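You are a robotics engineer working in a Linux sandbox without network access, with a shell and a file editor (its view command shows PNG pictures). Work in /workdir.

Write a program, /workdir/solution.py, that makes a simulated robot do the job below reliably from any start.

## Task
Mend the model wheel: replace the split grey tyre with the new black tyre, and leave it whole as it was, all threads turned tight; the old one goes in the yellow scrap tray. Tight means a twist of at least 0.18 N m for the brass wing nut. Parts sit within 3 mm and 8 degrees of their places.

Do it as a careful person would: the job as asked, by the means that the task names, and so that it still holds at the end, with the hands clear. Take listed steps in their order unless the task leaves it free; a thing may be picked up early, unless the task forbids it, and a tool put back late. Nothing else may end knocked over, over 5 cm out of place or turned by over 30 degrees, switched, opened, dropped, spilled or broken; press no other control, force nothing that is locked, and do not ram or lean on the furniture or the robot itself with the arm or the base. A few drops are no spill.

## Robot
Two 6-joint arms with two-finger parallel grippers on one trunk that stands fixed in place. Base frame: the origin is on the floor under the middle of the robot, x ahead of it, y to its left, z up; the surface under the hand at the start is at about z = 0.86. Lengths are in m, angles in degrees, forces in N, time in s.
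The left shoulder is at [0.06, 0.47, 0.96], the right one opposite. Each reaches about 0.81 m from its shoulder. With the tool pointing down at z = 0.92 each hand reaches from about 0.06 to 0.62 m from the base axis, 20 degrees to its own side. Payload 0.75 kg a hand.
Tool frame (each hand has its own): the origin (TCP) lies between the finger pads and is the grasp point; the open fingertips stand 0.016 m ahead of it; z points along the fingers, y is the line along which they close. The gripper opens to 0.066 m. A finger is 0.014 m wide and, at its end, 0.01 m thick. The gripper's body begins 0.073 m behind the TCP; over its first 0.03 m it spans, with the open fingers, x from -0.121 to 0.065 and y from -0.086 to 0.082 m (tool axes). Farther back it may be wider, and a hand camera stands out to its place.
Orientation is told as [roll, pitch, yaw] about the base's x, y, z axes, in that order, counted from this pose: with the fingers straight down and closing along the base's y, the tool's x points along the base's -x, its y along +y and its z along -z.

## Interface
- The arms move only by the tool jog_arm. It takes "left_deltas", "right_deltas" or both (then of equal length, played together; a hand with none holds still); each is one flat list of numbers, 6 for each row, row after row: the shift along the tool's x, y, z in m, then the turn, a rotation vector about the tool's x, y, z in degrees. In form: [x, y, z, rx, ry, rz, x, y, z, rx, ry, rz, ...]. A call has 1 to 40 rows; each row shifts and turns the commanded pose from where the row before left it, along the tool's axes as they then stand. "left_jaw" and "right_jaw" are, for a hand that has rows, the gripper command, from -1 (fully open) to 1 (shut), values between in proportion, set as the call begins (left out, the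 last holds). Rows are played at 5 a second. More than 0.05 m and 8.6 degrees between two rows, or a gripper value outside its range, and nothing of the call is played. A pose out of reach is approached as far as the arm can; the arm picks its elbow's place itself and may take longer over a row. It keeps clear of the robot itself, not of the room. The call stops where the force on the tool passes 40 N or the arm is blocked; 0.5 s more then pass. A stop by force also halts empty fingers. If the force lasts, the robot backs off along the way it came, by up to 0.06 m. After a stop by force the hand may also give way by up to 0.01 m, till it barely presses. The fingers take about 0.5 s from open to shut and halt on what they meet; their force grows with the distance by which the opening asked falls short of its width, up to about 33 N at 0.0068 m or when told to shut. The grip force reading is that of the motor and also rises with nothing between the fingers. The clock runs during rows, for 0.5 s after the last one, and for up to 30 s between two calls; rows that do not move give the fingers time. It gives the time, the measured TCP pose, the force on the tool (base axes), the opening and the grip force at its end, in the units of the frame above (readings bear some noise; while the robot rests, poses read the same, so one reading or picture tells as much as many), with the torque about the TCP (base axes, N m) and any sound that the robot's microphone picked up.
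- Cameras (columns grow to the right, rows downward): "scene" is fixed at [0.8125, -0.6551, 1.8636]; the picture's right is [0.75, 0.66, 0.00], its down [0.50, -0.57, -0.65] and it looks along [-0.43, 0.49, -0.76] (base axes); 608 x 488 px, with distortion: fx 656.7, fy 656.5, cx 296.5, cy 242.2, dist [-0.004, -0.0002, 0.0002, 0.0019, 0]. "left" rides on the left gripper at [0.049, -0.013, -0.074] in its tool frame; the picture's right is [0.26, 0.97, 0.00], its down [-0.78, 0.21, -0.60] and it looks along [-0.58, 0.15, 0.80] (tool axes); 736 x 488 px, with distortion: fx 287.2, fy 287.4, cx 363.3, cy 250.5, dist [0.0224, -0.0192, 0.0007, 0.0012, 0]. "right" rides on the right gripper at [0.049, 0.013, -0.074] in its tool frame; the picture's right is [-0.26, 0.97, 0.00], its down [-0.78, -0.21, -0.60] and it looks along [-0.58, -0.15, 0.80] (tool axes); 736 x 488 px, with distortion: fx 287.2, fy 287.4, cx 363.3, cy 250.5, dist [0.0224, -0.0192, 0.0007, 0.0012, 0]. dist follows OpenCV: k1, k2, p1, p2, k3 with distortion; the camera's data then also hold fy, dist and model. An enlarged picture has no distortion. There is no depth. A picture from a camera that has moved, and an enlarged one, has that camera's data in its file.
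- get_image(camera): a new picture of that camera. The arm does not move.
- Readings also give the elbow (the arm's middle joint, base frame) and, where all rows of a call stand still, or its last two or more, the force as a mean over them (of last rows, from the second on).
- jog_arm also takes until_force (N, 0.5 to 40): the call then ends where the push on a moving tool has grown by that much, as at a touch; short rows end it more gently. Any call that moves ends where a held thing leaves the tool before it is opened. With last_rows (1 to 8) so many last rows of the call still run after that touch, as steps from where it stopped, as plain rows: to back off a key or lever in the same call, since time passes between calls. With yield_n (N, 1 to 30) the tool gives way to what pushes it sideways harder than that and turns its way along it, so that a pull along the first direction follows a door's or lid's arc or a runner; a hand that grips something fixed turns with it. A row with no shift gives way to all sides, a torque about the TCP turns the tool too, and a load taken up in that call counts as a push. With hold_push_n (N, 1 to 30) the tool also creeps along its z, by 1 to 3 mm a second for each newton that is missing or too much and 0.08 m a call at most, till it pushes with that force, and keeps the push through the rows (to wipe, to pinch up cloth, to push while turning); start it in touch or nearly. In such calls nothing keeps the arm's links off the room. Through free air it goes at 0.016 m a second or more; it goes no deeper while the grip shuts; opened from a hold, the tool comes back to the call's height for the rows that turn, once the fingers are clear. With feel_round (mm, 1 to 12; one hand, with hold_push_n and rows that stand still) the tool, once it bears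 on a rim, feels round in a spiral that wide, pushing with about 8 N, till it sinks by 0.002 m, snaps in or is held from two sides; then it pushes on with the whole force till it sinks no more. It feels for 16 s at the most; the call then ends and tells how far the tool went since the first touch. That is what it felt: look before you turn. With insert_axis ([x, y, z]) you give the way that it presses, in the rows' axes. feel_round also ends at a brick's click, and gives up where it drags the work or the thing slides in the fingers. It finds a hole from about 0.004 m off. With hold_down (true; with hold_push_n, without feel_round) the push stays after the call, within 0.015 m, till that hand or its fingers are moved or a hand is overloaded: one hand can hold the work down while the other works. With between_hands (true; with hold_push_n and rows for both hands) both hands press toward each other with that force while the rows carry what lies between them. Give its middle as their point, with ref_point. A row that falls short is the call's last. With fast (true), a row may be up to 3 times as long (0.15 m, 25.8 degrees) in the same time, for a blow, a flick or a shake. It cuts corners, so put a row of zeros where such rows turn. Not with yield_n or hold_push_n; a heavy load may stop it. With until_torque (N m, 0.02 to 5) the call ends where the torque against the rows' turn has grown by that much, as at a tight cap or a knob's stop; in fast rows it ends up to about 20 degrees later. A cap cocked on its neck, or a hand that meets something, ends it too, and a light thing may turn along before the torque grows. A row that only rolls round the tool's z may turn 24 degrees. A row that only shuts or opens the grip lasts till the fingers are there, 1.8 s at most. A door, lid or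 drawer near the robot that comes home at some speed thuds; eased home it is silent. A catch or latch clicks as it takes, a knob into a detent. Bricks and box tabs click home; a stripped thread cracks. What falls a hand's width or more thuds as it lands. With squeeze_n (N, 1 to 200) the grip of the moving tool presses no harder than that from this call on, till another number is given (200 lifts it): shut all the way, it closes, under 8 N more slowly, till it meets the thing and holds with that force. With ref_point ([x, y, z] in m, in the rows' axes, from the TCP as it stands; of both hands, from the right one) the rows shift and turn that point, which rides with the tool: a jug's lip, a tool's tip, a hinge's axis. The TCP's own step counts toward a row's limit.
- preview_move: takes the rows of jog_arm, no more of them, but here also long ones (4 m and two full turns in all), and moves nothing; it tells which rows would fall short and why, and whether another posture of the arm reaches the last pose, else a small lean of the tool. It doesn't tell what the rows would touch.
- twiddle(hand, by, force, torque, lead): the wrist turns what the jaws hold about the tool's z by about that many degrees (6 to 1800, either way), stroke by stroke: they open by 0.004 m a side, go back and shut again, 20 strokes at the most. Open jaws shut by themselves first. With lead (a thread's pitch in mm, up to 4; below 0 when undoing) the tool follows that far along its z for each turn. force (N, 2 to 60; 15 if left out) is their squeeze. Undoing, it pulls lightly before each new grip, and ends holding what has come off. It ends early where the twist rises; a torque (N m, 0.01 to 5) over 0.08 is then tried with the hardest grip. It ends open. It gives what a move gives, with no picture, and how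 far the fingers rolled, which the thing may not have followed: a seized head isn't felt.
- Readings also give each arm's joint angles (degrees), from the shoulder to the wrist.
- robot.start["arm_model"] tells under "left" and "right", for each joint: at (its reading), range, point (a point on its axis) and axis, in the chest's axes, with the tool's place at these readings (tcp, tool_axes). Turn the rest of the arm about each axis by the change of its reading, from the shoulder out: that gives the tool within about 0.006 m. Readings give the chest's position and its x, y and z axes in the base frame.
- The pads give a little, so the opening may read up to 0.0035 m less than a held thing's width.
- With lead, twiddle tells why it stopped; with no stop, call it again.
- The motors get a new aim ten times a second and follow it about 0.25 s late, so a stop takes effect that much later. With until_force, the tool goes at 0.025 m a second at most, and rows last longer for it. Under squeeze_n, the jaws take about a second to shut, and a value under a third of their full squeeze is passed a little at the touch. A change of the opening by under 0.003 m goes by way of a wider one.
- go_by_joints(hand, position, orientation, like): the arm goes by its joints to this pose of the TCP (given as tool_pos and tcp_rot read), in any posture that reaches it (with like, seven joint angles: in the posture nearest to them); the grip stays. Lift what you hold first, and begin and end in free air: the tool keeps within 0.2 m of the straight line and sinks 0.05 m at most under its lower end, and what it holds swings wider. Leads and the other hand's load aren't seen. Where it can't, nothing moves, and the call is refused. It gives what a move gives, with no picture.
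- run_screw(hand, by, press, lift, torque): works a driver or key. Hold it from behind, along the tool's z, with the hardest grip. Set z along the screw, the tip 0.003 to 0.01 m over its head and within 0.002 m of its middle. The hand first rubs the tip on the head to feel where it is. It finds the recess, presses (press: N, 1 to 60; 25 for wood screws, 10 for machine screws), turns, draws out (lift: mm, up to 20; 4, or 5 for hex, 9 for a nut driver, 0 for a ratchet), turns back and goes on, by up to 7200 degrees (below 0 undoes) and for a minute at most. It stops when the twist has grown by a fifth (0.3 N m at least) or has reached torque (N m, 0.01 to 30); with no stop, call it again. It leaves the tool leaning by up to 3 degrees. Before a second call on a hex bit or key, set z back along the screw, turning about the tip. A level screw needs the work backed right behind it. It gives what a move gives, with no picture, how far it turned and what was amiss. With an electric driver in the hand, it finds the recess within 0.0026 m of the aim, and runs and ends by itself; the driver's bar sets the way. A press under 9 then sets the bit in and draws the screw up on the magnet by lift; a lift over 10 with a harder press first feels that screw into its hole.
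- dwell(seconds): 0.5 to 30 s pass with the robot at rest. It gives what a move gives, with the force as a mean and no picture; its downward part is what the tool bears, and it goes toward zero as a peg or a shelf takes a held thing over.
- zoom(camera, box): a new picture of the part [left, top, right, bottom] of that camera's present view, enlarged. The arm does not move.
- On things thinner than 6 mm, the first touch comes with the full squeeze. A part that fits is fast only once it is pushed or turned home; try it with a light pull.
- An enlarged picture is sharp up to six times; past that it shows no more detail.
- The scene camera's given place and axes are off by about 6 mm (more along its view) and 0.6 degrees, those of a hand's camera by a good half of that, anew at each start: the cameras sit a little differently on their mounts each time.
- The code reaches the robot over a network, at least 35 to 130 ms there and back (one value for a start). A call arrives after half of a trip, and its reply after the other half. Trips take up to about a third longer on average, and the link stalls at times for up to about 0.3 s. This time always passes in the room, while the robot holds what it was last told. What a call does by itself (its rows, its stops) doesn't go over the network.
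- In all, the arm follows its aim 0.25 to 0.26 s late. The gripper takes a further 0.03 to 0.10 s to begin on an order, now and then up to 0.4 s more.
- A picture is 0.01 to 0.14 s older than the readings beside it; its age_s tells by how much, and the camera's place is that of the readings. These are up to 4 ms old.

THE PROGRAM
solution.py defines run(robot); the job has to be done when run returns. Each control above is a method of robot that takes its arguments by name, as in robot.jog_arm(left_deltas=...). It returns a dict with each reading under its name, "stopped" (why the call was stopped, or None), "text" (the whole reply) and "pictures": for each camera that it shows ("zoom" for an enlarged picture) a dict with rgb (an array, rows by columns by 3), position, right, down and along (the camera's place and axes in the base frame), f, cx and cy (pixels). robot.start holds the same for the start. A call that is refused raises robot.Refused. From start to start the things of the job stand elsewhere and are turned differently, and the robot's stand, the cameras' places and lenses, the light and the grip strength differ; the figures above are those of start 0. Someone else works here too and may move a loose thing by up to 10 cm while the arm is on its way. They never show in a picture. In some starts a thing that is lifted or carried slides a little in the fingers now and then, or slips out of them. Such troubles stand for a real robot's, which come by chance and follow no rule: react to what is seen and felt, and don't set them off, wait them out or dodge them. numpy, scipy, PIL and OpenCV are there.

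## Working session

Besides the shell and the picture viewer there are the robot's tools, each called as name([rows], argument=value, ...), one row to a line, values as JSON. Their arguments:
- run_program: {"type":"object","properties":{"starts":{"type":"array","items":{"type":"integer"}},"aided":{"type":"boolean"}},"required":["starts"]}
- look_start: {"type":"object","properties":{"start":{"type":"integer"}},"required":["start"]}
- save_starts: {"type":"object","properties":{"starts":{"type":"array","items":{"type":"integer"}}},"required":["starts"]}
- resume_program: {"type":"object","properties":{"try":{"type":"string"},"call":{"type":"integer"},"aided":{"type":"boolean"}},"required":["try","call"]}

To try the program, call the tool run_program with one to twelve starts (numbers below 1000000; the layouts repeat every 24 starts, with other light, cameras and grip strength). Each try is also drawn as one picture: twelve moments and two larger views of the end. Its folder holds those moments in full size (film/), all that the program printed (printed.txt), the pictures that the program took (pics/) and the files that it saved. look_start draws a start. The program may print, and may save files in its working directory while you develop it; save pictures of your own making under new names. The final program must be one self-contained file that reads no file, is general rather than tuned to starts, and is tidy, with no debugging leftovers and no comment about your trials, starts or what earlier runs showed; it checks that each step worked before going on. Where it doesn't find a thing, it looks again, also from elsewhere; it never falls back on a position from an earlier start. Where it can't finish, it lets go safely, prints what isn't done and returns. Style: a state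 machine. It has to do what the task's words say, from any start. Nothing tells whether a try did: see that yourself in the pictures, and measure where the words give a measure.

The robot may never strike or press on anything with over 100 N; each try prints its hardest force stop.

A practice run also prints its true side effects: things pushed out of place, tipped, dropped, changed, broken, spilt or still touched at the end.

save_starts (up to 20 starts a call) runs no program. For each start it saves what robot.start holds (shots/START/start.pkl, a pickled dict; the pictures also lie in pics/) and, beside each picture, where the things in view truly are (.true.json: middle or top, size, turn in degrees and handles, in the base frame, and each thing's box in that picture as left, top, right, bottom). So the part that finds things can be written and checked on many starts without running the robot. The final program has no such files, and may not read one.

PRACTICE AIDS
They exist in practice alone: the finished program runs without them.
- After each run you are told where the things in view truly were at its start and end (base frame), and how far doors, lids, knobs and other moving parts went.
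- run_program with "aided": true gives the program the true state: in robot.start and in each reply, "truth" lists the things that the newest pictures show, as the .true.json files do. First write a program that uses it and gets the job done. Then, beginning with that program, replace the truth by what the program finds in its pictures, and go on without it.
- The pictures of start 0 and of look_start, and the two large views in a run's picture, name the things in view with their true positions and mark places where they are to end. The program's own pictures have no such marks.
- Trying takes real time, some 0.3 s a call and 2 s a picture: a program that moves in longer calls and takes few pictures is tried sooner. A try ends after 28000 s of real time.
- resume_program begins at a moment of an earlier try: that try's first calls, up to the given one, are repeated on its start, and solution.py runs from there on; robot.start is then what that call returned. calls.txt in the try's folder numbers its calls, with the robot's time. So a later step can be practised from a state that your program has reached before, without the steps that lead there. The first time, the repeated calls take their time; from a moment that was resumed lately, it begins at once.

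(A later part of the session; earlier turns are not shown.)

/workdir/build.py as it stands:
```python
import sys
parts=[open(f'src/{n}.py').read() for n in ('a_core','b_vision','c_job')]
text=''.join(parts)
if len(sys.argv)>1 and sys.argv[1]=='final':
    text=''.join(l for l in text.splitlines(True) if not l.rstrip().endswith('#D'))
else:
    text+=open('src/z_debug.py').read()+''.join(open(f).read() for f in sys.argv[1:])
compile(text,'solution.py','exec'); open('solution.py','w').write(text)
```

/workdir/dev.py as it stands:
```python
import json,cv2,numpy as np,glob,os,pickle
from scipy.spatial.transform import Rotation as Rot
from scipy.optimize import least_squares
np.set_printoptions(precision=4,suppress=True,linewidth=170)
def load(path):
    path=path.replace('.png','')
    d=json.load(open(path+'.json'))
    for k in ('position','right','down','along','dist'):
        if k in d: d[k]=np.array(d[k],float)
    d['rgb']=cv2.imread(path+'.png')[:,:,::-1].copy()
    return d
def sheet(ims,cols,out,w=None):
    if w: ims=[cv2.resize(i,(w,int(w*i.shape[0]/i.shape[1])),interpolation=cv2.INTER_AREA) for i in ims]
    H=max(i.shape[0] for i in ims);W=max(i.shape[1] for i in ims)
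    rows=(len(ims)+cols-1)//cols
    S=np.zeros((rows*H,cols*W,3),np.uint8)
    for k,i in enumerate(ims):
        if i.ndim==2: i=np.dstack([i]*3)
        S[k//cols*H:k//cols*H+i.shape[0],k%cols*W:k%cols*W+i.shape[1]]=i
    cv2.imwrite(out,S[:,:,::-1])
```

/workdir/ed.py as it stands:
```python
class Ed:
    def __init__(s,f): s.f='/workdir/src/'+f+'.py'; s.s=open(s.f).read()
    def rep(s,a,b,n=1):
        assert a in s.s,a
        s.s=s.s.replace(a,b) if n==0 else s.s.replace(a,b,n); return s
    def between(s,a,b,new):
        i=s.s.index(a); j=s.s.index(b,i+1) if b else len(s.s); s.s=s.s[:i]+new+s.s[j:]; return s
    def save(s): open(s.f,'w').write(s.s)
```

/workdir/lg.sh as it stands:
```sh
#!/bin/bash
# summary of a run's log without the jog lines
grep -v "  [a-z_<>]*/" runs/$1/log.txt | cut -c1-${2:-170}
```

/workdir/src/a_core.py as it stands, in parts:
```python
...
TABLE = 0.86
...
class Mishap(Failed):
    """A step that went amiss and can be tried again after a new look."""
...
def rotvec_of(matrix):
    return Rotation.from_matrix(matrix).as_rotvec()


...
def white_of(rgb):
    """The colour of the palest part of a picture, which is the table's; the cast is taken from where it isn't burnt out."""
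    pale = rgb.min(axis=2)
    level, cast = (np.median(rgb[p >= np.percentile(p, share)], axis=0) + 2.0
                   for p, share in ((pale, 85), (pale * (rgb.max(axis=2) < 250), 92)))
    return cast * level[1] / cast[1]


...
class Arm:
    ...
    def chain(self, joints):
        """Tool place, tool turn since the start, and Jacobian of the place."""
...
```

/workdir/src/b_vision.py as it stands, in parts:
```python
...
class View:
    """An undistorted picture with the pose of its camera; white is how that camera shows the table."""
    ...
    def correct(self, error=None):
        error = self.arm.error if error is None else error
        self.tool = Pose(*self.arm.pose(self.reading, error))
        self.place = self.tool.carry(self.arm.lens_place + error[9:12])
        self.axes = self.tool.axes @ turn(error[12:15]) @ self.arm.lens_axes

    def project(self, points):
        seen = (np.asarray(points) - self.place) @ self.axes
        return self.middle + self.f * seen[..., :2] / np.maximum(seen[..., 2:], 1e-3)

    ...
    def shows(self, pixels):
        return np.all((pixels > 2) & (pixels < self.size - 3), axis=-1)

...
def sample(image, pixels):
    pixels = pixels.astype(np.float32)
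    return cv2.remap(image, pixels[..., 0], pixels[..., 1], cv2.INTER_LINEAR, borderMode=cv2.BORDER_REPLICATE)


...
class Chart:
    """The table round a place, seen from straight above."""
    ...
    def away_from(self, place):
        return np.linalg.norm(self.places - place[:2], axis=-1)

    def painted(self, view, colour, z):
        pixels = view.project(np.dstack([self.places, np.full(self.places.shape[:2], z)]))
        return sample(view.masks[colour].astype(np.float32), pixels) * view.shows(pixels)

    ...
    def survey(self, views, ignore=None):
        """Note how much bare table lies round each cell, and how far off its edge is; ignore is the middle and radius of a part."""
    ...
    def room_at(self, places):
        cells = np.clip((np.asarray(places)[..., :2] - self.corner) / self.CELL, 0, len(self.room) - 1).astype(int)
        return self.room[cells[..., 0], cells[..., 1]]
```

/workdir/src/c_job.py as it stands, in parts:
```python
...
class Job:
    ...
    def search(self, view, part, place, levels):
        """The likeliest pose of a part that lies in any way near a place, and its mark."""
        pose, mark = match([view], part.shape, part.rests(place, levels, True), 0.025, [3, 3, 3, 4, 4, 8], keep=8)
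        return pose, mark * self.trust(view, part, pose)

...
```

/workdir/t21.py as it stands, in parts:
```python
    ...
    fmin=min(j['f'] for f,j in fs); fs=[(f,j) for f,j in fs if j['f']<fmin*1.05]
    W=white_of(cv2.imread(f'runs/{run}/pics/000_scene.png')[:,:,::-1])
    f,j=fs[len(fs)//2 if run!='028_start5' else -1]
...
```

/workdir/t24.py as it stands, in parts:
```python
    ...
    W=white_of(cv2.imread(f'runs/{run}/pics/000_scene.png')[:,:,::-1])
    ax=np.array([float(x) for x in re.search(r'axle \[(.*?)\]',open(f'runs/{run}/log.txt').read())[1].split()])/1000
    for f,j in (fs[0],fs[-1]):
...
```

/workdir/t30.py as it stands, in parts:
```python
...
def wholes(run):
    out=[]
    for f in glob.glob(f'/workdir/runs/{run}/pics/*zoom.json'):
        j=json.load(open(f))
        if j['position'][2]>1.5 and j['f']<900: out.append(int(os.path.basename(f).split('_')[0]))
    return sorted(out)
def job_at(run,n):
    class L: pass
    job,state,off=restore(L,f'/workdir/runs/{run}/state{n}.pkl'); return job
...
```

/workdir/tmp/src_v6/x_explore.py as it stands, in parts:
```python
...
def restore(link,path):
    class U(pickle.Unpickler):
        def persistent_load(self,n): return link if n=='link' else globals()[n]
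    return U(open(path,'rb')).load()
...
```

View /workdir/runs/041_start57/film.png

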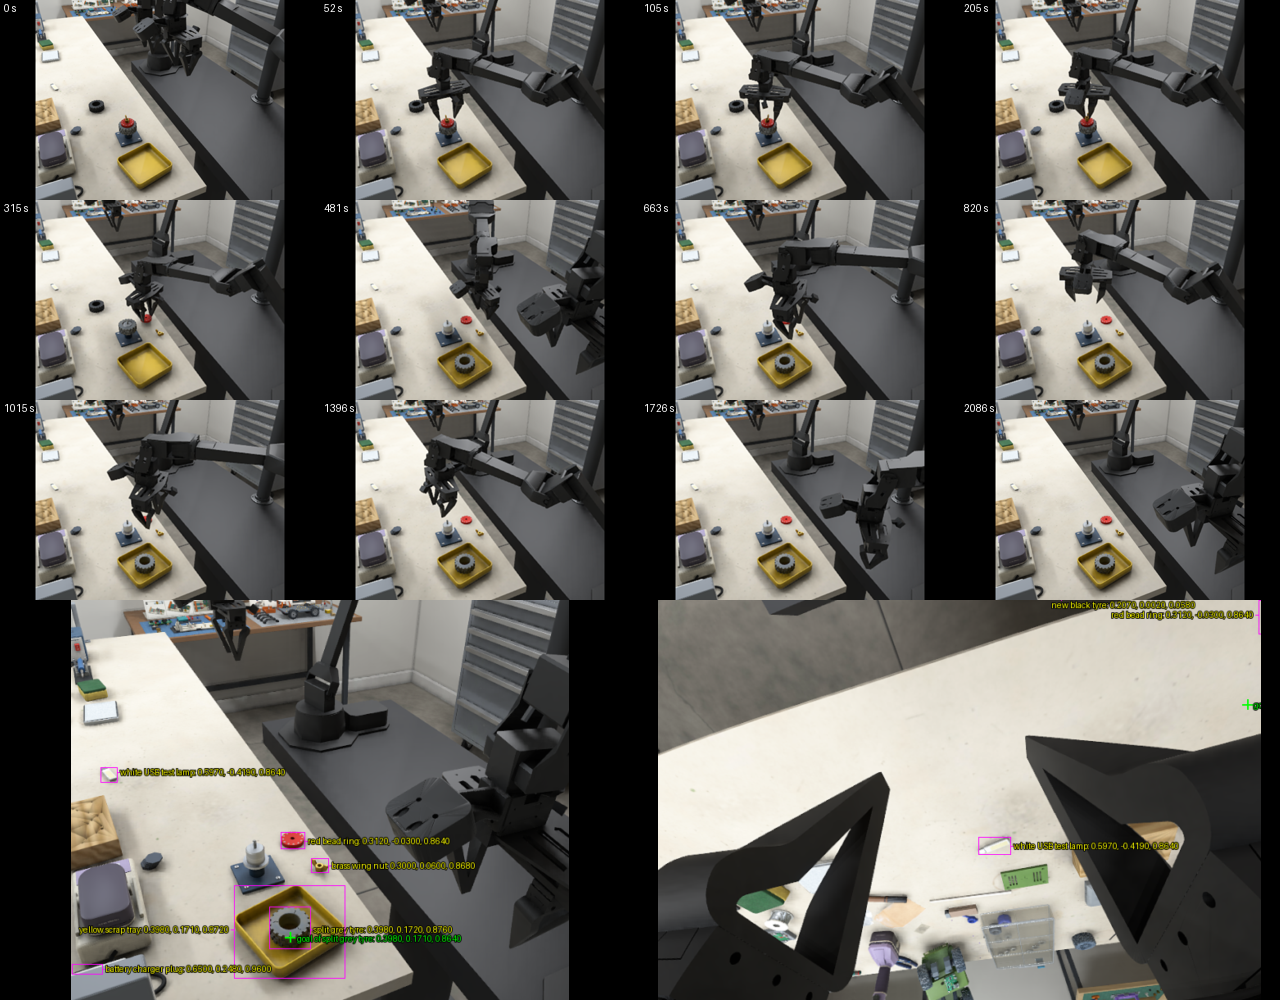

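```bash
cd /workdir && cat ds.py t30.py t31.py; ls runs/041_start57/pics | sed -n 1,400p | tr '\n' ' ' | cut -c1-3000; grep -E "^#(41[5-9]|42[0-4]|43[6-9]|440) " runs/041_start57/log.txt | cut -c1-220
```

```text
import pickle,glob,os,sys,json,numpy as np,cv2
os.makedirs('/workdir/tmp/w',exist_ok=True); _c=os.getcwd(); os.chdir('/workdir/tmp/w'); sys.path.insert(0,'/workdir')
import solution as S
from solution import *
os.chdir(_c); S.record=lambda *a:None; S.note=lambda *a:None
SH={'brass wing nut':NUT,'red bead ring':RING,'split grey tyre':TYRE,'new black tyre':TYRE,'grey tyre':TYRE,'black tyre':TYRE,'rim':RIM,'wheel':WHEEL}
def sees(run):
    return [dict(pickle.load(open(f,'rb')),n=int(f[-7:-4]),run=run) for f in sorted(glob.glob(f'/workdir/runs/{run}/see*.pkl'))]
_J={}
def picfile(d):
    run=d['run']
    if run not in _J: _J[run]=[(f,json.load(open(f))) for f in sorted(glob.glob(f'/workdir/runs/{run}/pics/*zoom.json'))]
    c=[(abs(j['f']-d['f'])+abs(j['cx']-d['middle'][0])+abs(j['cy']-d['middle'][1]),abs(int(os.path.basename(f).split('_')[0])-d['call']),f,j) for f,j in _J[run]]
    c=[x for x in c if x[0]<0.3]
    return min(c,key=lambda x:x[1])[2:]
def view(d,white=None):
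    f,j=picfile(d); A=d['axes']
    v=View(dict(rgb=cv2.imread(f[:-5]+'.png')[:,:,::-1].copy(),f=d['f'],cx=d['middle'][0],cy=d['middle'][1],position=d['place'],right=A[:,0],down=A[:,1],along=A[:,2]),whites(d,j))

    if d['tool']: v.tool=Pose(*d['tool'])
    return v
def whites(d,j):
    run=d['run']; W={c:white_of(cv2.imread(f'/workdir/runs/{run}/pics/000_{c}.png')[:,:,::-1]) for c in('left','right','scene')}
    if not d['tool']: return W['scene']
    t=Pose(*d['tool']); return W['left' if t.inverse().carry(d['place'])[1]<0 else 'right']
from ds import *
import glob
def pic(run,n):
    f=f'/workdir/runs/{run}/pics/{n}'; j=json.load(open(f+'.json')); j['rgb']=cv2.imread(f+'.png')[:,:,::-1].copy(); return j
def wholes(run):
    out=[]
    for f in glob.glob(f'/workdir/runs/{run}/pics/*zoom.json'):
        j=json.load(open(f))
        if j['position'][2]>1.5 and j['f']<900: out.append(int(os.path.basename(f).split('_')[0]))
    return sorted(out)
def job_at(run,n):
    class L: pass
    job,state,off=restore(L,f'/workdir/runs/{run}/state{n}.pkl'); return job
if __name__=='__main__':
    run='039_start13'; job=job_at(run,279); print(wholes(run)[:8])
    for n in wholes(run)[3:6]:
        v=View(pic(run,f'{n:03d}_zoom'),job.scene_white)
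        print(n,[(np.round((p-job.axle)[:2]*1000).tolist(),round(m,2)) for p,m in Chart(job.axle,.34).patches(v,'rubber',TABLE+.012,.029,8)])
    run='039_start20'; job=job_at(run,712); nut=job.nut
    d=sees(run)[-1]; nut.pose=Pose(*d['pose']); print(nut.pose.place-job.axle,nut.lowest(nut.pose), job.tray.place-job.axle, job.tray.yaw)
    v=View(pic(run,f'{wholes(run)[-1]:03d}_zoom'),job.scene_white)
    job.scene=lambda:v; job.busy.look=lambda:v
    g=job.ground(nut); arm=job.main; R=[]
    for grasp,cost in nut.loose_grasps():
        P=np.vstack([fingers(grasp.place,grasp.axes,gap) for gap in (grasp.opening,nut.width)]+[grasp.place+GRIPPER_BODY@grasp.axes.T]); P=P[P[:,2]<.955]
        cl=[(P@pl[:,:3].T+pl[:,3]).max(axis=1).min() for pl in g[1]]
        R.append((min(cl),round(yaw_of(grasp.axes)),round(angle_between(grasp.axes[:,2],-UP)),grasp.opening,grasp.place[2],np.argmin(cl)))
    for r in sorted(R,reverse=True)[:6]: print(np.round(r,4).tolist())
from t30 import *
import time
run='039_start13'; job=job_at(run,279)
for n in wholes(run)[6:9]:
    v=View(pic(run,f'{n:03d}_zoom'),job.scene_white); t=time.time()
    print(n,[(np.round((p-job.axle)[:2]*1000).tolist(),round(m,2)) for p,m in Chart(job.axle,.34).patches(v,'rubber',TABLE+.012,.029,8)],round(time.time()-t,2))
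cv2.imwrite('tmp/s.png',np.hstack([Chart(job.axle,.34).painted(v,c,TABLE+.012)*255 for c in('rubber','grey','black')]))
000_left.json 000_left.png 000_right.json 000_right.png 000_scene.json 000_scene.png 004_zoom.json 004_zoom.png 005_zoom.json 005_zoom.png 006_zoom.json 006_zoom.png 007_zoom.json 007_zoom.png 008_zoom.json 008_zoom.png 015_zoom.json 015_zoom.png 020_zoom.json 020_zoom.png 025_zoom.json 025_zoom.png 030_zoom.json 030_zoom.png 032_zoom.json 032_zoom.png 067_zoom.json 067_zoom.png 075_zoom.json 075_zoom.png 082_zoom.json 082_zoom.png 096_zoom.json 096_zoom.png 1001_zoom.json 1001_zoom.png 1003_zoom.json 1003_zoom.png 1005_zoom.json 1005_zoom.png 1007_zoom.json 1007_zoom.png 1011_zoom.json 1011_zoom.png 1015_zoom.json 1015_zoom.png 1019_zoom.json 1019_zoom.png 1023_zoom.json 1023_zoom.png 1029_zoom.json 1029_zoom.png 1033_zoom.json 1033_zoom.png 1036_zoom.json 1036_zoom.png 1038_zoom.json 1038_zoom.png 1040_zoom.json 1040_zoom.png 1042_zoom.json 1042_zoom.png 1044_zoom.json 1044_zoom.png 1048_zoom.json 1048_zoom.png 1049_zoom.json 1049_zoom.png 1050_zoom.json 1050_zoom.png 1051_zoom.json 1051_zoom.png 1052_zoom.json 1052_zoom.png 1056_zoom.json 1056_zoom.png 105_zoom.json 105_zoom.png 1060_zoom.json 1060_zoom.png 1064_zoom.json 1064_zoom.png 1068_zoom.json 1068_zoom.png 1070_zoom.json 1070_zoom.png 1072_zoom.json 1072_zoom.png 1074_zoom.json 1074_zoom.png 1076_zoom.json 1076_zoom.png 1078_zoom.json 1078_zoom.png 1082_zoom.json 1082_zoom.png 1084_zoom.json 1084_zoom.png 1086_zoom.json 1086_zoom.png 1089_zoom.json 1089_zoom.png 1091_zoom.json 1091_zoom.png 1093_zoom.json 1093_zoom.png 1097_zoom.json 1097_zoom.png 1101_zoom.json 1101_zoom.png 1105_zoom.json 1105_zoom.png 1109_zoom.json 1109_zoom.png 1115_zoom.json 1115_zoom.png 1119_zoom.json 1119_zoom.png 1121_zoom.json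 1121_zoom.png 1123_zoom.json 1123_zoom.png 1125_zoom.json 1125_zoom.png 1127_zoom.json 1127_zoom.png 1129_zoom.json 1129_zoom.png 1133_zoom.json 1133_zoom.png 1134_zoom.json 1134_zoom.png 1135_zoom.json 1135_zoom.png 1136_zoom.json 1136_zoom.png 1137_zoom.json 1137_zoom.png 1141_zoom.json 1141_zoom.png 1146_zoom.json 1146_zoom.png 1152_zoom.json 1152_zoom.png 1158_zoom.json 1158_zoom.png 1160_zoom.json 1160_zoom.png 1162_zoom.json 1162_zoom.png 1164_zoom.json 1164_zoom.png 1166_zoom.json 1166_zoom.png 1168_zoom.json 1168_zoom.png 1172_zoom.json 1172_zoom.png 1174_zoom.json 1174_zoom.png 1176_zoom.json 1176_zoom.png 1178_zoom.json 1178_zoom.png 117_zoom.json 117_zoom.png 1180_zoom.json 1180_zoom.png 1182_zoom.json 1182_zoom.png 1186_zoom.json 1186_zoom.png 1190_zoom.json 1190_zoom.png 1194_zoom.json 1194_zoom.png 1198_zoom.json 1198_zoom.png 1205_zoom.json 1205_zoom.png 1209_zoom.json 1209_zoom.png 1211_zoom.json 1211_zoom.png 1213_zoom.json 1213_zoom.png 1215_zoom.json 1215_zoom.png 1217_zoom.json 1217_zoom.png 1219_zoom.json 1219_zoom.png 1223_zoom.json 1223_zoom.png 1224_zoom.json 1224_zoom.png 1225_zoom.json 1225_zoom.png 1226_zoom.json 1226_zoom.png 1227_zoom.json 1227_zoom.png 1231_zoom.json 1231_zoom.png 1235_zoom.json 1235_zoom.png 1241_zoom.json 1241_zoom.png 1248_zoom.json 124
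#415   lift/rise/move r foot=[  57.4 -208.   869.6] lean=[ 1.6 -0.5] roll=25 aim=[ 4.5 -0.4 14.8] gap=56.8 F=[ 3.5 -0.3 -2.7] Tz=0.0  
#416   lift/rise/move r foot=[  57.8 -207.8  883.4] lean=[ 1.4 -0.6] roll=25 aim=[ 3.8 -0.2 15.2] gap=56.8 F=[ 0.6 -1.4 -2.7] Tz=0.01  
#417   set_aside/rise/move r foot=[  58.9 -206.5  969.1] lean=[ 1.4 -0.5] roll=24 aim=[ 0.3 -0.1 14.7] gap=56.8 F=[ 0.1  0.8 -3.6] Tz=-0.02  
#419   set_aside/ground/look r foot=[  59.6 -206.2  971.1] lean=[ 1.2 -0.5] roll=24 aim=[-0.3  0.1 12.7] gap=56.8 F=[-0.4 -0.8 -3.2] Tz=0.04  
#420 spot [-0.134 -0.024  0.05 ] 0.0368 0.0634 0.208
#421   put_down/travel/move r foot=[-132.5  -24.9  977.7] lean=[-5.2  1.2] roll=-60 aim=[3.  1.1 1. ] gap=56.8 F=[-7.8  0.2 -2.1] Tz=-0.01  
#422   put_down/travel/move r foot=[-134.   -18.5  900.8] lean=[-4.7  0.1] roll=-60 aim=[-0.5 -0.8 -4.8] gap=56.8 F=[1.1 0.7 2. ] Tz=0.04  
#423   close_up/look_at/look r foot=[-134.1  -18.5  900.4] lean=[-4.6  0.2] roll=-60 aim=[-0.5 -0.9 -4.4] gap=56.8 F=[-0.6  0.2  2.3] Tz=0.03  
#424 SEE45 in_hand black tyre [-135.2  -19.5  900.8] tilt 4.5 yaw -59 m=0.63 
#424 held black tyre [ 0.1 -0.  19.8] [-0.6 -0.7] -114.4
#436   put_down/let_go/open_to r p=[-134.   -24.7  879.1] lean=[-0.2  0.6] roll=-60 aim=[-0.  -0.2  0.6] gap=66.0 F=[ 4.4 -0.3  0.1] Tz=0.0  [('heard', 'thud')]
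#437   let_go/rise/move r p=[-135.3  -26.9  908.3] lean=[1.4 0.6] roll=-60 aim=[ 2.5 -0.7 15. ] gap=66.0 F=[ 0.3  0.7 -3.8] Tz=-0.02  
#438   let_go/rise/move r p=[-135.2  -26.5  923.9] lean=[1.4 0.6] roll=-60 aim=[ 1.8 -0.8 13.9] gap=66.0 F=[-0.4  0.  -3.3] Tz=-0.03  
#438 let go black tyre tilt 0.4895
#439   close_up/look_at/look r p=[-135.   -26.5  924.5] lean=[1.4 0.6] roll=-60 aim=[ 1.7 -0.7 13.3] gap=66.0 F=[ 1.2 -0.  -3.5] Tz=-0.01  
#440 SEE46 spot black tyre [-143.1  -12.6  861.6] tilt 2.4 yaw -59 m=0.03 
#440 SEE47 search black tyre [-132.1   -1.6  876.2] tilt 75.4 yaw 59 m=0.23 
#440 MISHAP the black tyre is not as it should be
```

```bash
cd /workdir && cat > t32.py <<'EOF'
from t30 import *
run='041_start57'; job=job_at(run,360)
L=sorted(int(os.path.basename(f).split('_')[0]) for f in glob.glob(f'runs/{run}/pics/*zoom.json'))
print([n for n in L if 410<n<450], wholes(run)[:12])
EOF
python3 t32.py; grep -n -E "^ *(41[5-9]|42[0-9])\b" runs/041_start57/calls.txt | cut -c1-140; cat sh.py
```

```text
[418, 422, 426, 430, 437] []
415:415 458.8 s jog_arm
416:416 459.6 s jog_arm
417:417 461.2 s jog_arm
418:418 461.3 s zoom
419:419 462.4 s jog_arm
420:420 462.5 s zoom
421:421 465.5 s jog_arm
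422:422 467.1 s jog_arm
423:423 468.1 s jog_arm
424:424 468.2 s zoom
425:425 469.6 s jog_arm
426:426 470.4 s jog_arm
427:427 471.2 s jog_arm
428:428 472.0 s jog_arm
429:429 472.8 s jog_arm
import sys,cv2
from dev import sheet
ims=[]
for a in sys.argv[1:]:
    run,ns=a.split(':')
    for n in ns.split(','):
        ims.append(cv2.imread(f'runs/{run}/see{int(n):03d}.jpg')[:,:,::-1])
sheet(ims,min(3,len(ims)),'tmp/s.png',520)
```

```bash
cd /workdir && cat > t32.py <<'EOF'
from ds import *
def zooms(run):
    L=sorted(int(os.path.basename(f).split('_')[0]) for f in glob.glob(f'/workdir/runs/{run}/pics/*zoom.json'))
    C=[int(l.split()[0]) for l in open(f'/workdir/runs/{run}/calls.txt') if l.split()[-1]=='zoom']
    assert len(L)==len(C),(len(L),len(C))
    return dict(zip(C,L))
def pic(run,n):
    f=f'/workdir/runs/{run}/pics/{n:03d}_zoom'; j=json.load(open(f+'.json')); j['rgb']=cv2.imread(f+'.png')[:,:,::-1].copy(); return j
def job_before(run,call):
    class L: pass
    ns=sorted(int(os.path.basename(f)[5:-4]) for f in glob.glob(f'/workdir/runs/{run}/state*.pkl'))
    later=[n for n in ns if n>=call]
    return restore(L,f'/workdir/runs/{run}/state{later[0] if later else ns[-1]}.pkl')[0]
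def grounds(run):
    """(call, scene view, hand view, job) of each survey"""
    Z=zooms(run); out=[]
    for l in open(f'/workdir/runs/{run}/log.txt'):
        if 'ground/look' in l:
            c=int(l.split()[0][1:]); side='left' if l.split()[2]=='l' else 'right'
            job=job_before(run,c); arm=[a for a in job.arms if a.side==side][0]
            s=View(pic(run,Z[c-1]),job.scene_white); p=pic(run,Z[c+1]); h=View(p,arm.white)
            # correct approximately: rebuild the tool reading from the camera pose and solve the joints
            A=h.axes@arm.lens_axes.T; P=h.place-A@arm.lens_place
            q=arm.rest.copy(); s0=json.load(open(f'/workdir/runs/{run}/pics/000_{side}.json'))
            A0=np.c_[s0['right'],s0['down'],s0['along']]@arm.lens_axes.T
            from scipy.optimize import least_squares
            def f(q):
                pl,ax,_=arm.chain(q); return np.r_[(pl-P)*5,rotvec_of(ax@A0@A.T),1e-3*(q-arm.rest)]
            q=min((least_squares(f,q+[0,0,0,0,0,d]) for d in(0,2,-2)),key=lambda r:r.cost).x
            r=object.__new__(Reading); r.place,r.axes,r.joints=P,A,q
            h.arm,h.reading=arm,r; h.correct()
            out.append((c,l.split()[1],s,h,job))
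    return out
if __name__=='__main__':
    G=grounds(sys.argv[1]); print([(g[0],g[1]) for g in G])
    c,_,s,h,job=[g for g in G if g[0]==int(sys.argv[2])][0]
    ch=Chart(job.axle,.34)
    def top(v):
        px=v.project(np.dstack([ch.places,np.full(ch.places.shape[:2],TABLE)])); return sample(v.rgb,px)*v.shows(px)[...,None]
    ch.survey([s,h])
    g=lambda m:np.dstack([np.clip(m*255,0,255).astype(np.uint8)]*3)
    rows=[np.hstack([top(v).astype(np.uint8),g(ch.painted(v,'table',TABLE)),g(x)]) for v,x in((s,ch.room/.1),(h,ch.inland/.2))]
    im=np.vstack(rows); im=np.vstack([im,cv2.resize(np.hstack([cv2.resize(v.rgb,(608,488)) for v in(s,h)]),(1020,410))])
    cv2.imwrite('tmp/s.png',im[:,:,::-1])
EOF
python3 t32.py 041_start57 419
```

```text
[(200, 'set_aside/ground/look'), (223, 'take/ground/look'), (260, 'set_aside/ground/look'), (284, 'take/ground/look'), (367, 'take/ground/look'), (419, 'set_aside/ground/look')]
```

View /workdir/tmp/s.png

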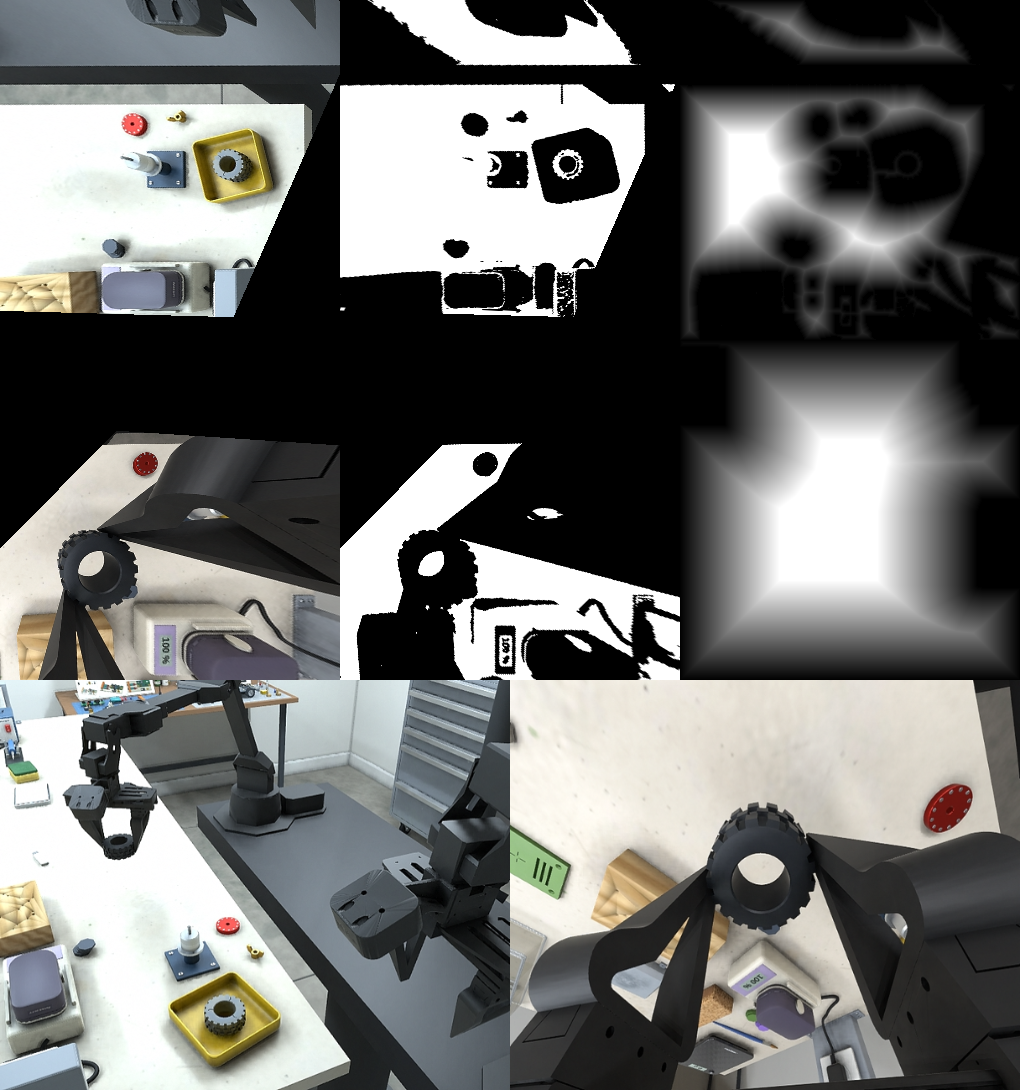

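```bash
cd /workdir && awk -F'[# ]' '$2>=199 && $2<=246' runs/041_start54/log.txt | cut -c1-200; python3 sh.py 041_start54:30,34,42,43,53,55
```

```text
#199   go_over/travel/move l p=[  0.3  -0.2 991.8] lean=[-2.2 -0.7] roll=3 aim=[-0.5  1.3 10.1] gap=65.9 F=[10.4 -0.4  1.5] Tz=0.0  
#200   go_over/travel/move l p=[  1.4  -0.1 960.2] lean=[-2.8 -0.4] roll=4 aim=[-0.3  0.5  5.5] gap=65.9 F=[6.4 0.5 0.9] Tz=0.03  
#201   close_up/look_at/look l p=[  1.3   0.  960. ] lean=[-2.8 -0.4] roll=4 aim=[-0.1  0.5  5.8] gap=65.9 F=[7.1 0.5 0.9] Tz=-0.02  
#202 SEE30 spot red bead ring [ -0.1   0.4 918.3] tilt 0.1 yaw -0 m=0.74 
#202 grasp bead ring left square_grasps roll 3.8 lean [-0. -0.] cost 3.4
#203   go_over/travel/move l p=[  0.1  -0.1 959.8] lean=[-2.7  0. ] roll=4 aim=[-0.6  0.6  2.2] gap=65.9 F=[-1.5 -0.2 -1.1] Tz=0.01  
#204   take_off/take/open_to l p=[  0.1   0.6 959.9] lean=[-2.5  0.1] roll=4 aim=[-0.   0.1  2.1] gap=51.0 F=[1.7 0.5 0.2] Tz=0.0  
#205   take/creep/nudge l p=[  0.5   0.3 959.8] lean=[-2.7  0.1] roll=4 aim=[-0.5 -0.  -0.3] gap=51.0 F=[ 5.1 -0.5  2.1] Tz=-0.01  
#206   take/creep/nudge l p=[  0.4   0.3 959.8] lean=[-2.7  0.1] roll=4 aim=[-0.4  0.1 -2.8] gap=51.0 F=[-3.3 -0.6 -0.2] Tz=-0.02  
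#207   take/creep/nudge l p=[  0.2   0.7 957.2] lean=[-2.3  0.1] roll=4 aim=[-0.  -0.1 -2.7] gap=51.0 F=[-6.7  0.1 -0.7] Tz=-0.02  
#208   take/creep/nudge l p=[  0.2   0.6 956. ] lean=[-2.1  0.1] roll=4 aim=[-0.1 -0.  -3.9] gap=51.0 F=[-3.9  0.5 -0.7] Tz=0.0  
#209   take/creep/nudge l p=[  0.3   0.5 953.4] lean=[-1.9  0.1] roll=4 aim=[-0.3 -0.  -3.8] gap=51.0 F=[-5.4 -0.2 -0.5] Tz=0.0  
#210   take/creep/nudge l p=[  0.2   0.4 952.7] lean=[-1.8  0.1] roll=4 aim=[-0.3  0.1 -5.6] gap=51.0 F=[-0.5  0.   1.7] Tz=-0.01  
#211   take/creep/nudge l p=[  0.2   0.7 949.8] lean=[-1.5  0.1] roll=4 aim=[-0.1 -0.1 -5.2] gap=51.0 F=[ 2.6 -0.   2.5] Tz=0.04  
#212   take/creep/nudge l p=[  0.3   0.7 946.8] lean=[-1.2  0.1] roll=4 aim=[-0.2 -0.2 -4.6] gap=51.0 F=[-3.8  0.1 -0.1] Tz=-0.01  
#213   take/creep/nudge l p=[  0.7   0.2 946.1] lean=[-1.3  0.1] roll=4 aim=[-0.7 -0.4 -6.4] gap=51.0 F=[0.5 0.5 1.6] Tz=-0.02  
#214   take/creep/nudge l p=[  0.2   0.7 941.1] lean=[-0.6  0.1] roll=4 aim=[-0.5 -0.5 -3.9] gap=51.0 F=[-4.7  0.4  0. ] Tz=0.02  
#215   take/creep/nudge l p=[ -0.    0.9 939.9] lean=[-0.5  0.1] roll=4 aim=[-0.2 -0.5 -5.2] gap=51.0 F=[1.9 0.6 1.6] Tz=0.01  
#216   take/creep/nudge l p=[ -0.1   1.1 937.1] lean=[-0.2  0.1] roll=4 aim=[ 0.  -0.5 -4.8] gap=51.0 F=[-3.1  0.3  0.5] Tz=-0.03  
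#217   take/creep/nudge l p=[  0.1   1.2 934.7] lean=[0.  0.1] roll=4 aim=[ 0.3 -0.7 -4.9] gap=51.0 F=[-4.6  0.6  0.3] Tz=0.0  
#218   take/creep/nudge l p=[ -0.    1.3 934.9] lean=[0.2 0.1] roll=4 aim=[ 0.5 -0.7 -1.1] gap=51.0 F=[-6.1  0.2 -1.7] Tz=0.01  
#219   take/centre/nudge l p=[ -0.    1.3 934.9] lean=[0.2 0.1] roll=4 aim=[ 1.  -1.2 -1.1] gap=51.0 F=[-4.4 -0.4 -0.3] Tz=-0.01  
#220   take/centre/nudge l p=[ -0.4   0.  935. ] lean=[-0.1  0.4] roll=4 aim=[ 0.7 -0.5 -1.2] gap=51.0 F=[3.5 1.  2.1] Tz=0.01  
#221   take/shut/open_to l p=[  0.3   0.2 935. ] lean=[-0.1  0.3] roll=4 aim=[ 0.4 -1.2 -1.2] gap=40.4 F=[-2.3  0.6  0. ] Tz=-0.03  
#222   lift/creep/nudge l foot=[ -0.2   0.3 918.2] lean=[0.1 0.1] roll=4 aim=[ 0.4 -1.   1.4] gap=40.4 F=[ 0.  -0.4  0.5] Tz=-0.01  
#223   lift/creep/nudge l foot=[ -0.6   0.7 918.5] lean=[0.2 0.1] roll=4 aim=[ 0.9 -1.   3.7] gap=40.4 F=[-4.   0.6 -0.5] Tz=0.01  
#224   lift/creep/nudge l foot=[ -0.6   0.6 918.7] lean=[0.2 0.1] roll=4 aim=[ 1.2 -1.   6. ] gap=40.4 F=[-2.3  1.1 -1.2] Tz=0.03  
#225   lift/creep/nudge l foot=[ -0.1   0.  918.8] lean=[-0.   0.1] roll=4 aim=[ 0.8 -1.   8.3] gap=40.4 F=[ 5.3 -0.1 -0.2] Tz=-0.01  
#226   lift/creep/nudge l foot=[ -0.1  -0.  919.1] lean=[-0.   0.1] roll=4 aim=[ 0.7 -0.9 10.5] gap=40.4 F=[ 0.1  0.2 -1.6] Tz=-0.02  
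#227   lift/creep/nudge l foot=[ -0.5  -0.5 921.9] lean=[-0.4 -0.1] roll=4 aim=[ 0.4 -0.3 10.2] gap=40.4 F=[10.  -0.1 -0.7] Tz=-0.03  
#228   lift/creep/nudge l foot=[ -0.2  -0.7 923.3] lean=[-0.6 -0.1] roll=4 aim=[-0.2  0.3 11.2] gap=40.4 F=[ 6.  -0.4 -1.4] Tz=-0.01  
#229   lift/creep/nudge l foot=[ -1.2   0.2 923.7] lean=[-0.3 -0. ] roll=4 aim=[ 0.5  0.9 13.4] gap=40.4 F=[ 3.8 -1.2 -2.9] Tz=0.0  
#230   lift/creep/nudge l foot=[ -0.9   0.5 928.7] lean=[-0.7  0.1] roll=4 aim=[ 0.9  1.1 10.9] gap=40.4 F=[ 6.8  0.  -0.9] Tz=0.02  
#231   lift/creep/nudge l foot=[ -0.3   0.2 930.1] lean=[-0.9  0.1] roll=4 aim=[ 0.6  1.2 11.9] gap=4.5 F=[ 3.8  0.5 -2.1] Tz=-0.02  
#232   lift/creep/nudge l foot=[ -0.2   0.1 930.5] lean=[-1.   0.1] roll=4 aim=[ 0.6  1.2 14. ] gap=4.4 F=[ 2.5  0.4 -2.5] Tz=0.01  
#233   lift/creep/nudge l foot=[ -0.3   0.3 932.9] lean=[-1.2  0.1] roll=4 aim=[ 0.7  1.1 14.1] gap=4.4 F=[ 5.4  0.3 -3.5] Tz=-0.01  
#234   lift/creep/nudge l foot=[ -0.4   0.3 933.5] lean=[-1.3  0.1] roll=4 aim=[ 0.7  1.2 16. ] gap=4.4 F=[ 3.4 -0.6 -3.5] Tz=-0.04  
#235   lift/creep/nudge l foot=[  0.3  -0.1 939.5] lean=[-2.1  0.1] roll=4 aim=[ 0.1  0.9 12.4] gap=4.4 F=[ 9.9  0.2 -0.4] Tz=0.04  
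#236   lift/rise/move l foot=[ -1.4   1.5 961.8] lean=[-2.   0.1] roll=4 aim=[ 1.5  1.1 14.1] gap=4.4 F=[ 2.1  0.7 -4.2] Tz=0.0  
#236 MISHAP the bead ring is not well in the hand
#237   set_aside/rise/move l foot=[ -1.2   1.2 971.6] lean=[-2.   0.1] roll=4 aim=[ 0.8  1.2 14.9] gap=4.4 F=[ 1.2 -0.4 -4.5] Tz=0.02  
#239   set_aside/ground/look l foot=[ -1.1   1.1 972.3] lean=[-2.1  0.1] roll=4 aim=[ 0.6  1.2 14.2] gap=4.4 F=[ 1.1 -0.6 -4. ] Tz=0.01  
#240 spot [0.072 0.144 0.05 ] 0.0559 0.0964 0.1171
#241   put_down/travel/move l foot=[ 33.6  68.6 980.7] lean=[-3.5  0.8] roll=2 aim=[0. 0. 0.] gap=0.0 F=[-6.8 -0.3 -1.1] Tz=-0.04 stopped in row 6 (left hand): the held thing left the tool; the comman
#242   _run_code/recover/open_to l p=[ 34.3  69.4 997.7] lean=[-3.8  1. ] roll=2 aim=[-0.8 -0.7 -0.4] gap=40.2 F=[-3.1 -0.  -0.8] Tz=-0.03  
#243   _run_code/recover/open_to l p=[ 34.4  69.4 997.7] lean=[-3.8  1.1] roll=3 aim=[-0.8 -0.7 -0.4] gap=66.0 F=[-2.8  0.4 -0.4] Tz=-0.01  
#243 MISHAP stopped in row 6 (left hand): the held thing left the tool; the commanded pose is now the measured one
#244   _run_code/recover/open_to l p=[ 34.5  69.3 997.6] lean=[-3.8  1.1] roll=3 aim=[-1.  -0.7 -0.3] gap=66.0 F=[-3.2  0.5 -0.2] Tz=0.0  
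#245   _run_code/recover/open_to l p=[ 34.5  69.3 997.6] lean=[-3.8  1. ] roll=3 aim=[-1.  -0.7 -0.3] gap=66.0 F=[-2.8 -0.3 -1.3] Tz=-0.01  
#245 == remove_ring call 245 t=303 real=471
#246   from_above/travel/move l p=[  19.    82.  1007.2] lean=[ 1.  -0.2] roll=0 aim=[-1.3 -1.2 13.2] gap=66.0 F=[ 2.4  0.6 -2.9] Tz=0.01  
```

View /workdir/tmp/s.png

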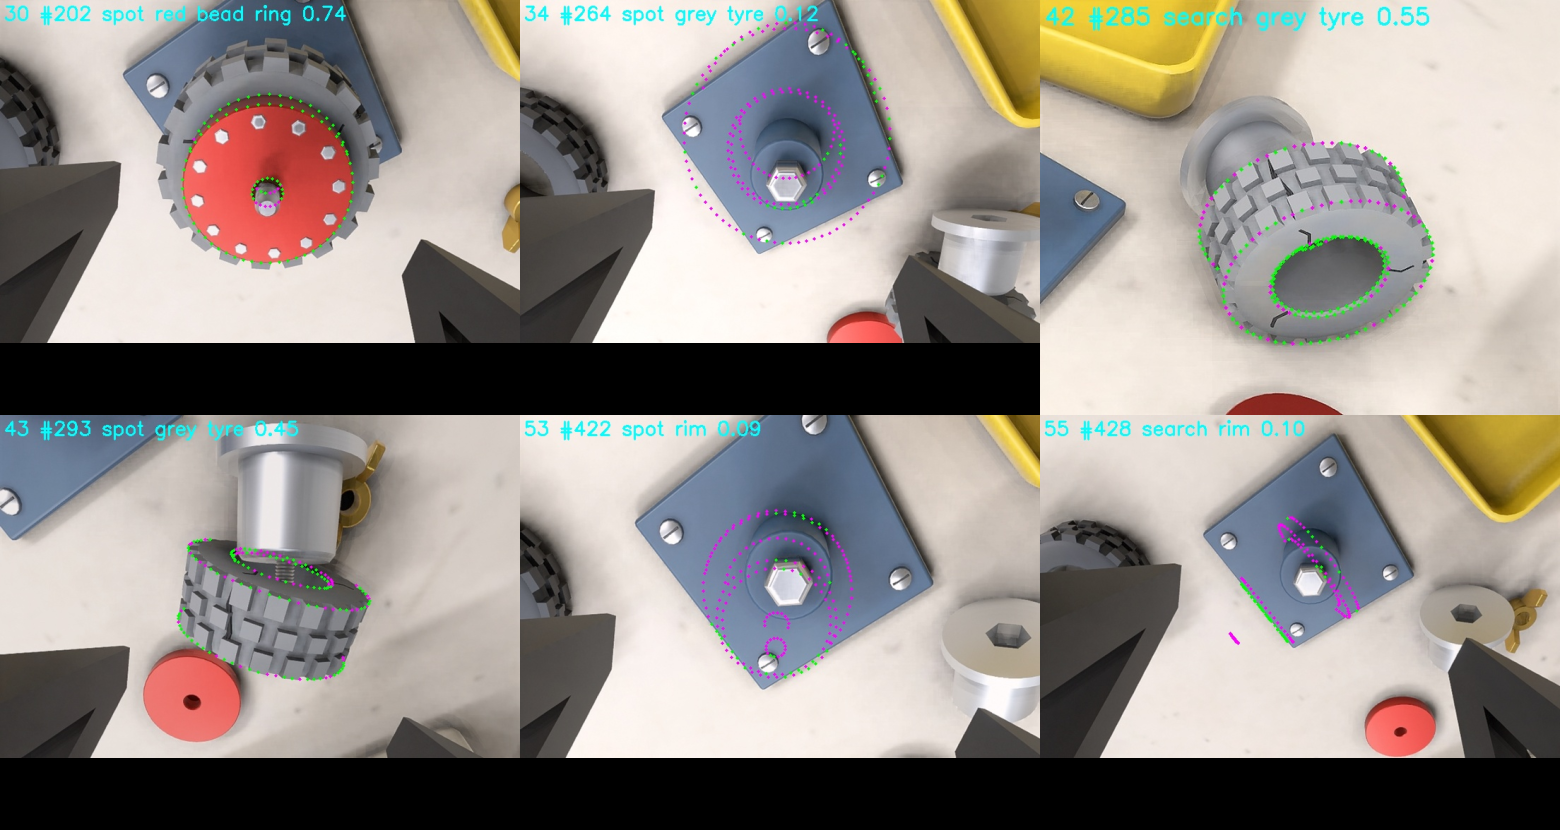

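```bash
cd /workdir && for s in 59 64; do echo "--- $s"; ./lg.sh 041_start$s 130 | grep -E "spot \[|bead ring|MISHAP" | sed -n 7,22p; done; cat > t33.py <<'EOF'
import glob,re,collections
# gap variation while a part is held
for f in sorted(glob.glob('runs/03[4789]_*/log.txt')+glob.glob('runs/04*/log.txt')):
    g0=None
    for l in open(f):
        m=re.search(r'^#(\d+)   (\S+) . (foot|p)=.* gap=([\d.]+)',l)
        if not m: continue
        g=float(m[4])
        if m[2].endswith('shut/open_to'): g0=g; continue
        if m[2].endswith('open_to'): g0=None
        if g0 and abs(g-g0)>1.5 and 'FORCED' not in l: print(f[5:17],m[1],m[2],g0,'->',g,'LEFT' if 'left the' in l else ''); g0=g
EOF
python3 t33.py | grep -v "^039" 
```

```text
--- 59
#199 grasp bead ring left square_grasps roll 7.8 lean [-0. -0.] cost 3.7
#205 SEE30 spot red bead ring [ -0.6  -0.1 918.4] tilt 0.1 yaw -0 m=0.70 
#205 grasp bead ring left square_grasps roll 7.8 lean [-0. -0.] cost 4.5
#233 spot [0.104 0.106 0.05 ] 0.0559 0.0187 0.1304
#237 SEE31 in_hand red bead ring [106.  101.9 905.5] tilt 4.9 yaw 8 m=0.81 
#237 held bead ring [-1.1 -0.  18.7] [0.164 0.248] 135.3
#253 let go bead ring tilt 0.3384
#255 SEE32 spot red bead ring [103.4 107.4 859.7] tilt 0.7 yaw 8 m=0.78 
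#368 spot [0.012 0.232 0.05 ] 0.0384 0.1592 0.1028
#462 grasp bead ring left square_grasps roll 7.4 lean [-0. -0.] cost 1.0226
#469 SEE46 spot red bead ring [108.1  85.4 860.1] tilt 0.2 yaw 8 m=0.01 
#469 SEE47 search red bead ring [108.7  76.3 876.1] tilt 93.4 yaw 100 m=0.05 
#469 MISHAP the bead ring is not as it should be
#475 SEE48 search red bead ring [113.4  53.2 886.6] tilt 74.6 yaw -123 m=0.33 
#479 SEE49 search red bead ring [-10.2   8.4 925.1] tilt 37.4 yaw -57 m=0.06 
#483 SEE50 search red bead ring [ 96.6  58.3 874.5] tilt 54.3 yaw 44 m=0.08 
--- 64
#204 grasp bead ring left square_grasps roll 7.3 lean [-0. -0.] cost 3.7
#210 SEE30 spot red bead ring [  0.1  -0.2 918.6] tilt 0.2 yaw 0 m=0.73 
#210 grasp bead ring left square_grasps roll 7.3 lean [-0. -0.] cost 3.0
#238 spot [0.118 0.144 0.05 ] 0.056 0.0325 0.1
#242 SEE31 in_hand red bead ring [121.4 141.2 898. ] tilt 4.2 yaw 13 m=0.82 
#242 held bead ring [-0.5 -0.  17. ] [-0.073 -0.201] 135.0
#258 let go bead ring tilt 0.86
#260 SEE32 spot red bead ring [117.4 144.  859.8] tilt 0.6 yaw 12 m=0.83 
#438 grasp bead ring left square_grasps roll 3.0 lean [-0. -0.] cost 0.7723
#444 SEE42 spot red bead ring [118.3 122.9 856.3] tilt 0.1 yaw 12 m=0.01 
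#444 SEE43 search red bead ring [120.6 115.6 875.7] tilt 56.0 yaw 89 m=0.02 
#444 MISHAP the bead ring is not as it should be
#451 SEE44 search red bead ring [148.5 140.2 874.1] tilt 23.8 yaw -105 m=0.01 
#455 SEE45 search red bead ring [ -6.8  -2.2 923.6] tilt 23.5 yaw 61 m=0.06 
#459 SEE46 search red bead ring [102.6 214.  860.5] tilt 0.9 yaw 0 m=0.78 
#462 grasp bead ring left square_grasps roll -47.8 lean [-0. -0.] cost 3.3
034_start24/ 160 put_down/travel/move 12.9 -> 0.0 
034_start33/ 203 _run_code/undo_nut/roll_to 12.9 -> 0.0 LEFT
037_start32/ 259 in_hand/close_up/look 40.1 -> 0.0 LEFT
037_start34/ 238 put_down/approach/move 32.0 -> 0.0 LEFT
037_start35/ 273 lift/rise/move 40.4 -> 0.0 LEFT
037_start37/ 660 in_hand/close_up/look 40.1 -> 0.0 LEFT
038_start48/ 170 in_hand/close_up/look 12.9 -> 0.0 LEFT
041_start54/ 231 lift/creep/nudge 40.4 -> 4.5 
041_start54/ 241 put_down/travel/move 4.5 -> 0.0 LEFT
```

```bash
cd /workdir && cat > tmp/e42.py <<'EOF'
from ed import Ed
e = Ed('b_vision')
e.rep('''        glint = (g > 0.95)''', '''        table = (light > 0.55) & (light < 1.2 * dim)
        glint = (g > 0.95)''')
e.rep('''                'table': (light > 0.55) & (light < 1.2 * dim)}
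''', '''                'table': table,
                'smooth table': table & (np.hypot(*self.slopes)[..., 1] < 0.025)}
''')
e.between('''    def survey(self, views, ignore=None):''', '''    def room_at(self''', '''    def depths(self, cells):
        """How far inside this area each of its cells lies."""
        return cv2.distanceTransform(np.pad(cells, 1), cv2.DIST_L2, 5)[1:-1, 1:-1] * self.CELL

    def find_edge(self, view, place):
        """Note how far off the table's edge is. Its top is the hull of the pale area that no sharp edge parts from this place."""
        smooth = cv2.morphologyEx((self.painted(view, 'smooth table', TABLE) > 0.5).astype(np.uint8), cv2.MORPH_OPEN, np.ones((3, 3), np.uint8))
        labels = cv2.connectedComponents(smooth, connectivity=4)[1]
        near = labels[(self.away_from(place) < 0.12) & (smooth > 0)]
        if not len(near):
            raise Mishap('the table is not to be seen')
        hull = cv2.convexHull(cv2.findNonZero((labels == np.bincount(near).argmax()).astype(np.uint8)))
        self.inland = self.depths(cv2.fillConvexPoly(np.zeros_like(smooth), hull, 1))

    def survey(self, views, ignore=None):
        """Note how much bare table lies round each cell; ignore is the middle and radius of a part."""
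        bare = np.max([self.painted(view, 'table', TABLE) for view in views], axis=0) > 0.5
        if ignore:
            bare |= self.away_from(ignore[0]) < ignore[1]
        self.room = self.depths(cv2.morphologyEx(bare.astype(np.uint8), cv2.MORPH_CLOSE, np.ones((3, 3), np.uint8)))

''')
e.save()
EOF
PYTHONPATH=. python3 tmp/e42.py && python3 build.py && cat > t34.py <<'EOF'
from t32 import *
import re
runs=sorted(os.path.basename(d) for p in('034','037','038','039','040','041') for d in glob.glob(f'runs/{p}_start*'))
ims=[];X=[]
for run in runs:
    m=re.search(r'axle \[(.*?)\]',open(f'runs/{run}/log.txt').read()); axle=np.array(m[1].split(),float)/1000
    n=min(int(os.path.basename(f).split('_')[0]) for f in glob.glob(f'runs/{run}/pics/*zoom.json'))
    v=View(pic(run,n),white_of(cv2.imread(f'runs/{run}/pics/000_scene.png')[:,:,::-1])); ch=Chart(axle,.34); ch.find_edge(v,axle)
    px=v.project(np.dstack([ch.places,np.full(ch.places.shape[:2],TABLE)])); im=np.ascontiguousarray((sample(v.rgb,px)*v.shows(px)[...,None]).astype(np.uint8))
    im[(ch.inland>0)&(ch.inland<0.005)]=(255,0,255); cv2.putText(im,run[1:3]+'_'+run[9:],(5,30),0,1,(255,255,0),2); ims.append(cv2.resize(im,(170,170),interpolation=cv2.INTER_AREA))
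    X.append((run[9:],[int((np.argmax(ch.inland[:,c]>0)-170)*2) for c in(120,170,220)],int((339-np.argmax(ch.inland[140,::-1]>0)-170)*2)))
print(X)
while len(ims)%11: ims.append(ims[0]*0)
cv2.imwrite('tmp/s.png',np.vstack([np.hstack(ims[i:i+11]) for i in range(0,len(ims),11)])[:,:,::-1])
EOF
python3 t34.py
```

```text
Traceback (most recent call last):
  File "/workdir/t34.py", line 7, in <module>
    n=min(int(os.path.basename(f).split('_')[0]) for f in glob.glob(f'runs/{run}/pics/*zoom.json'))
ValueError: min() iterable argument is empty
```

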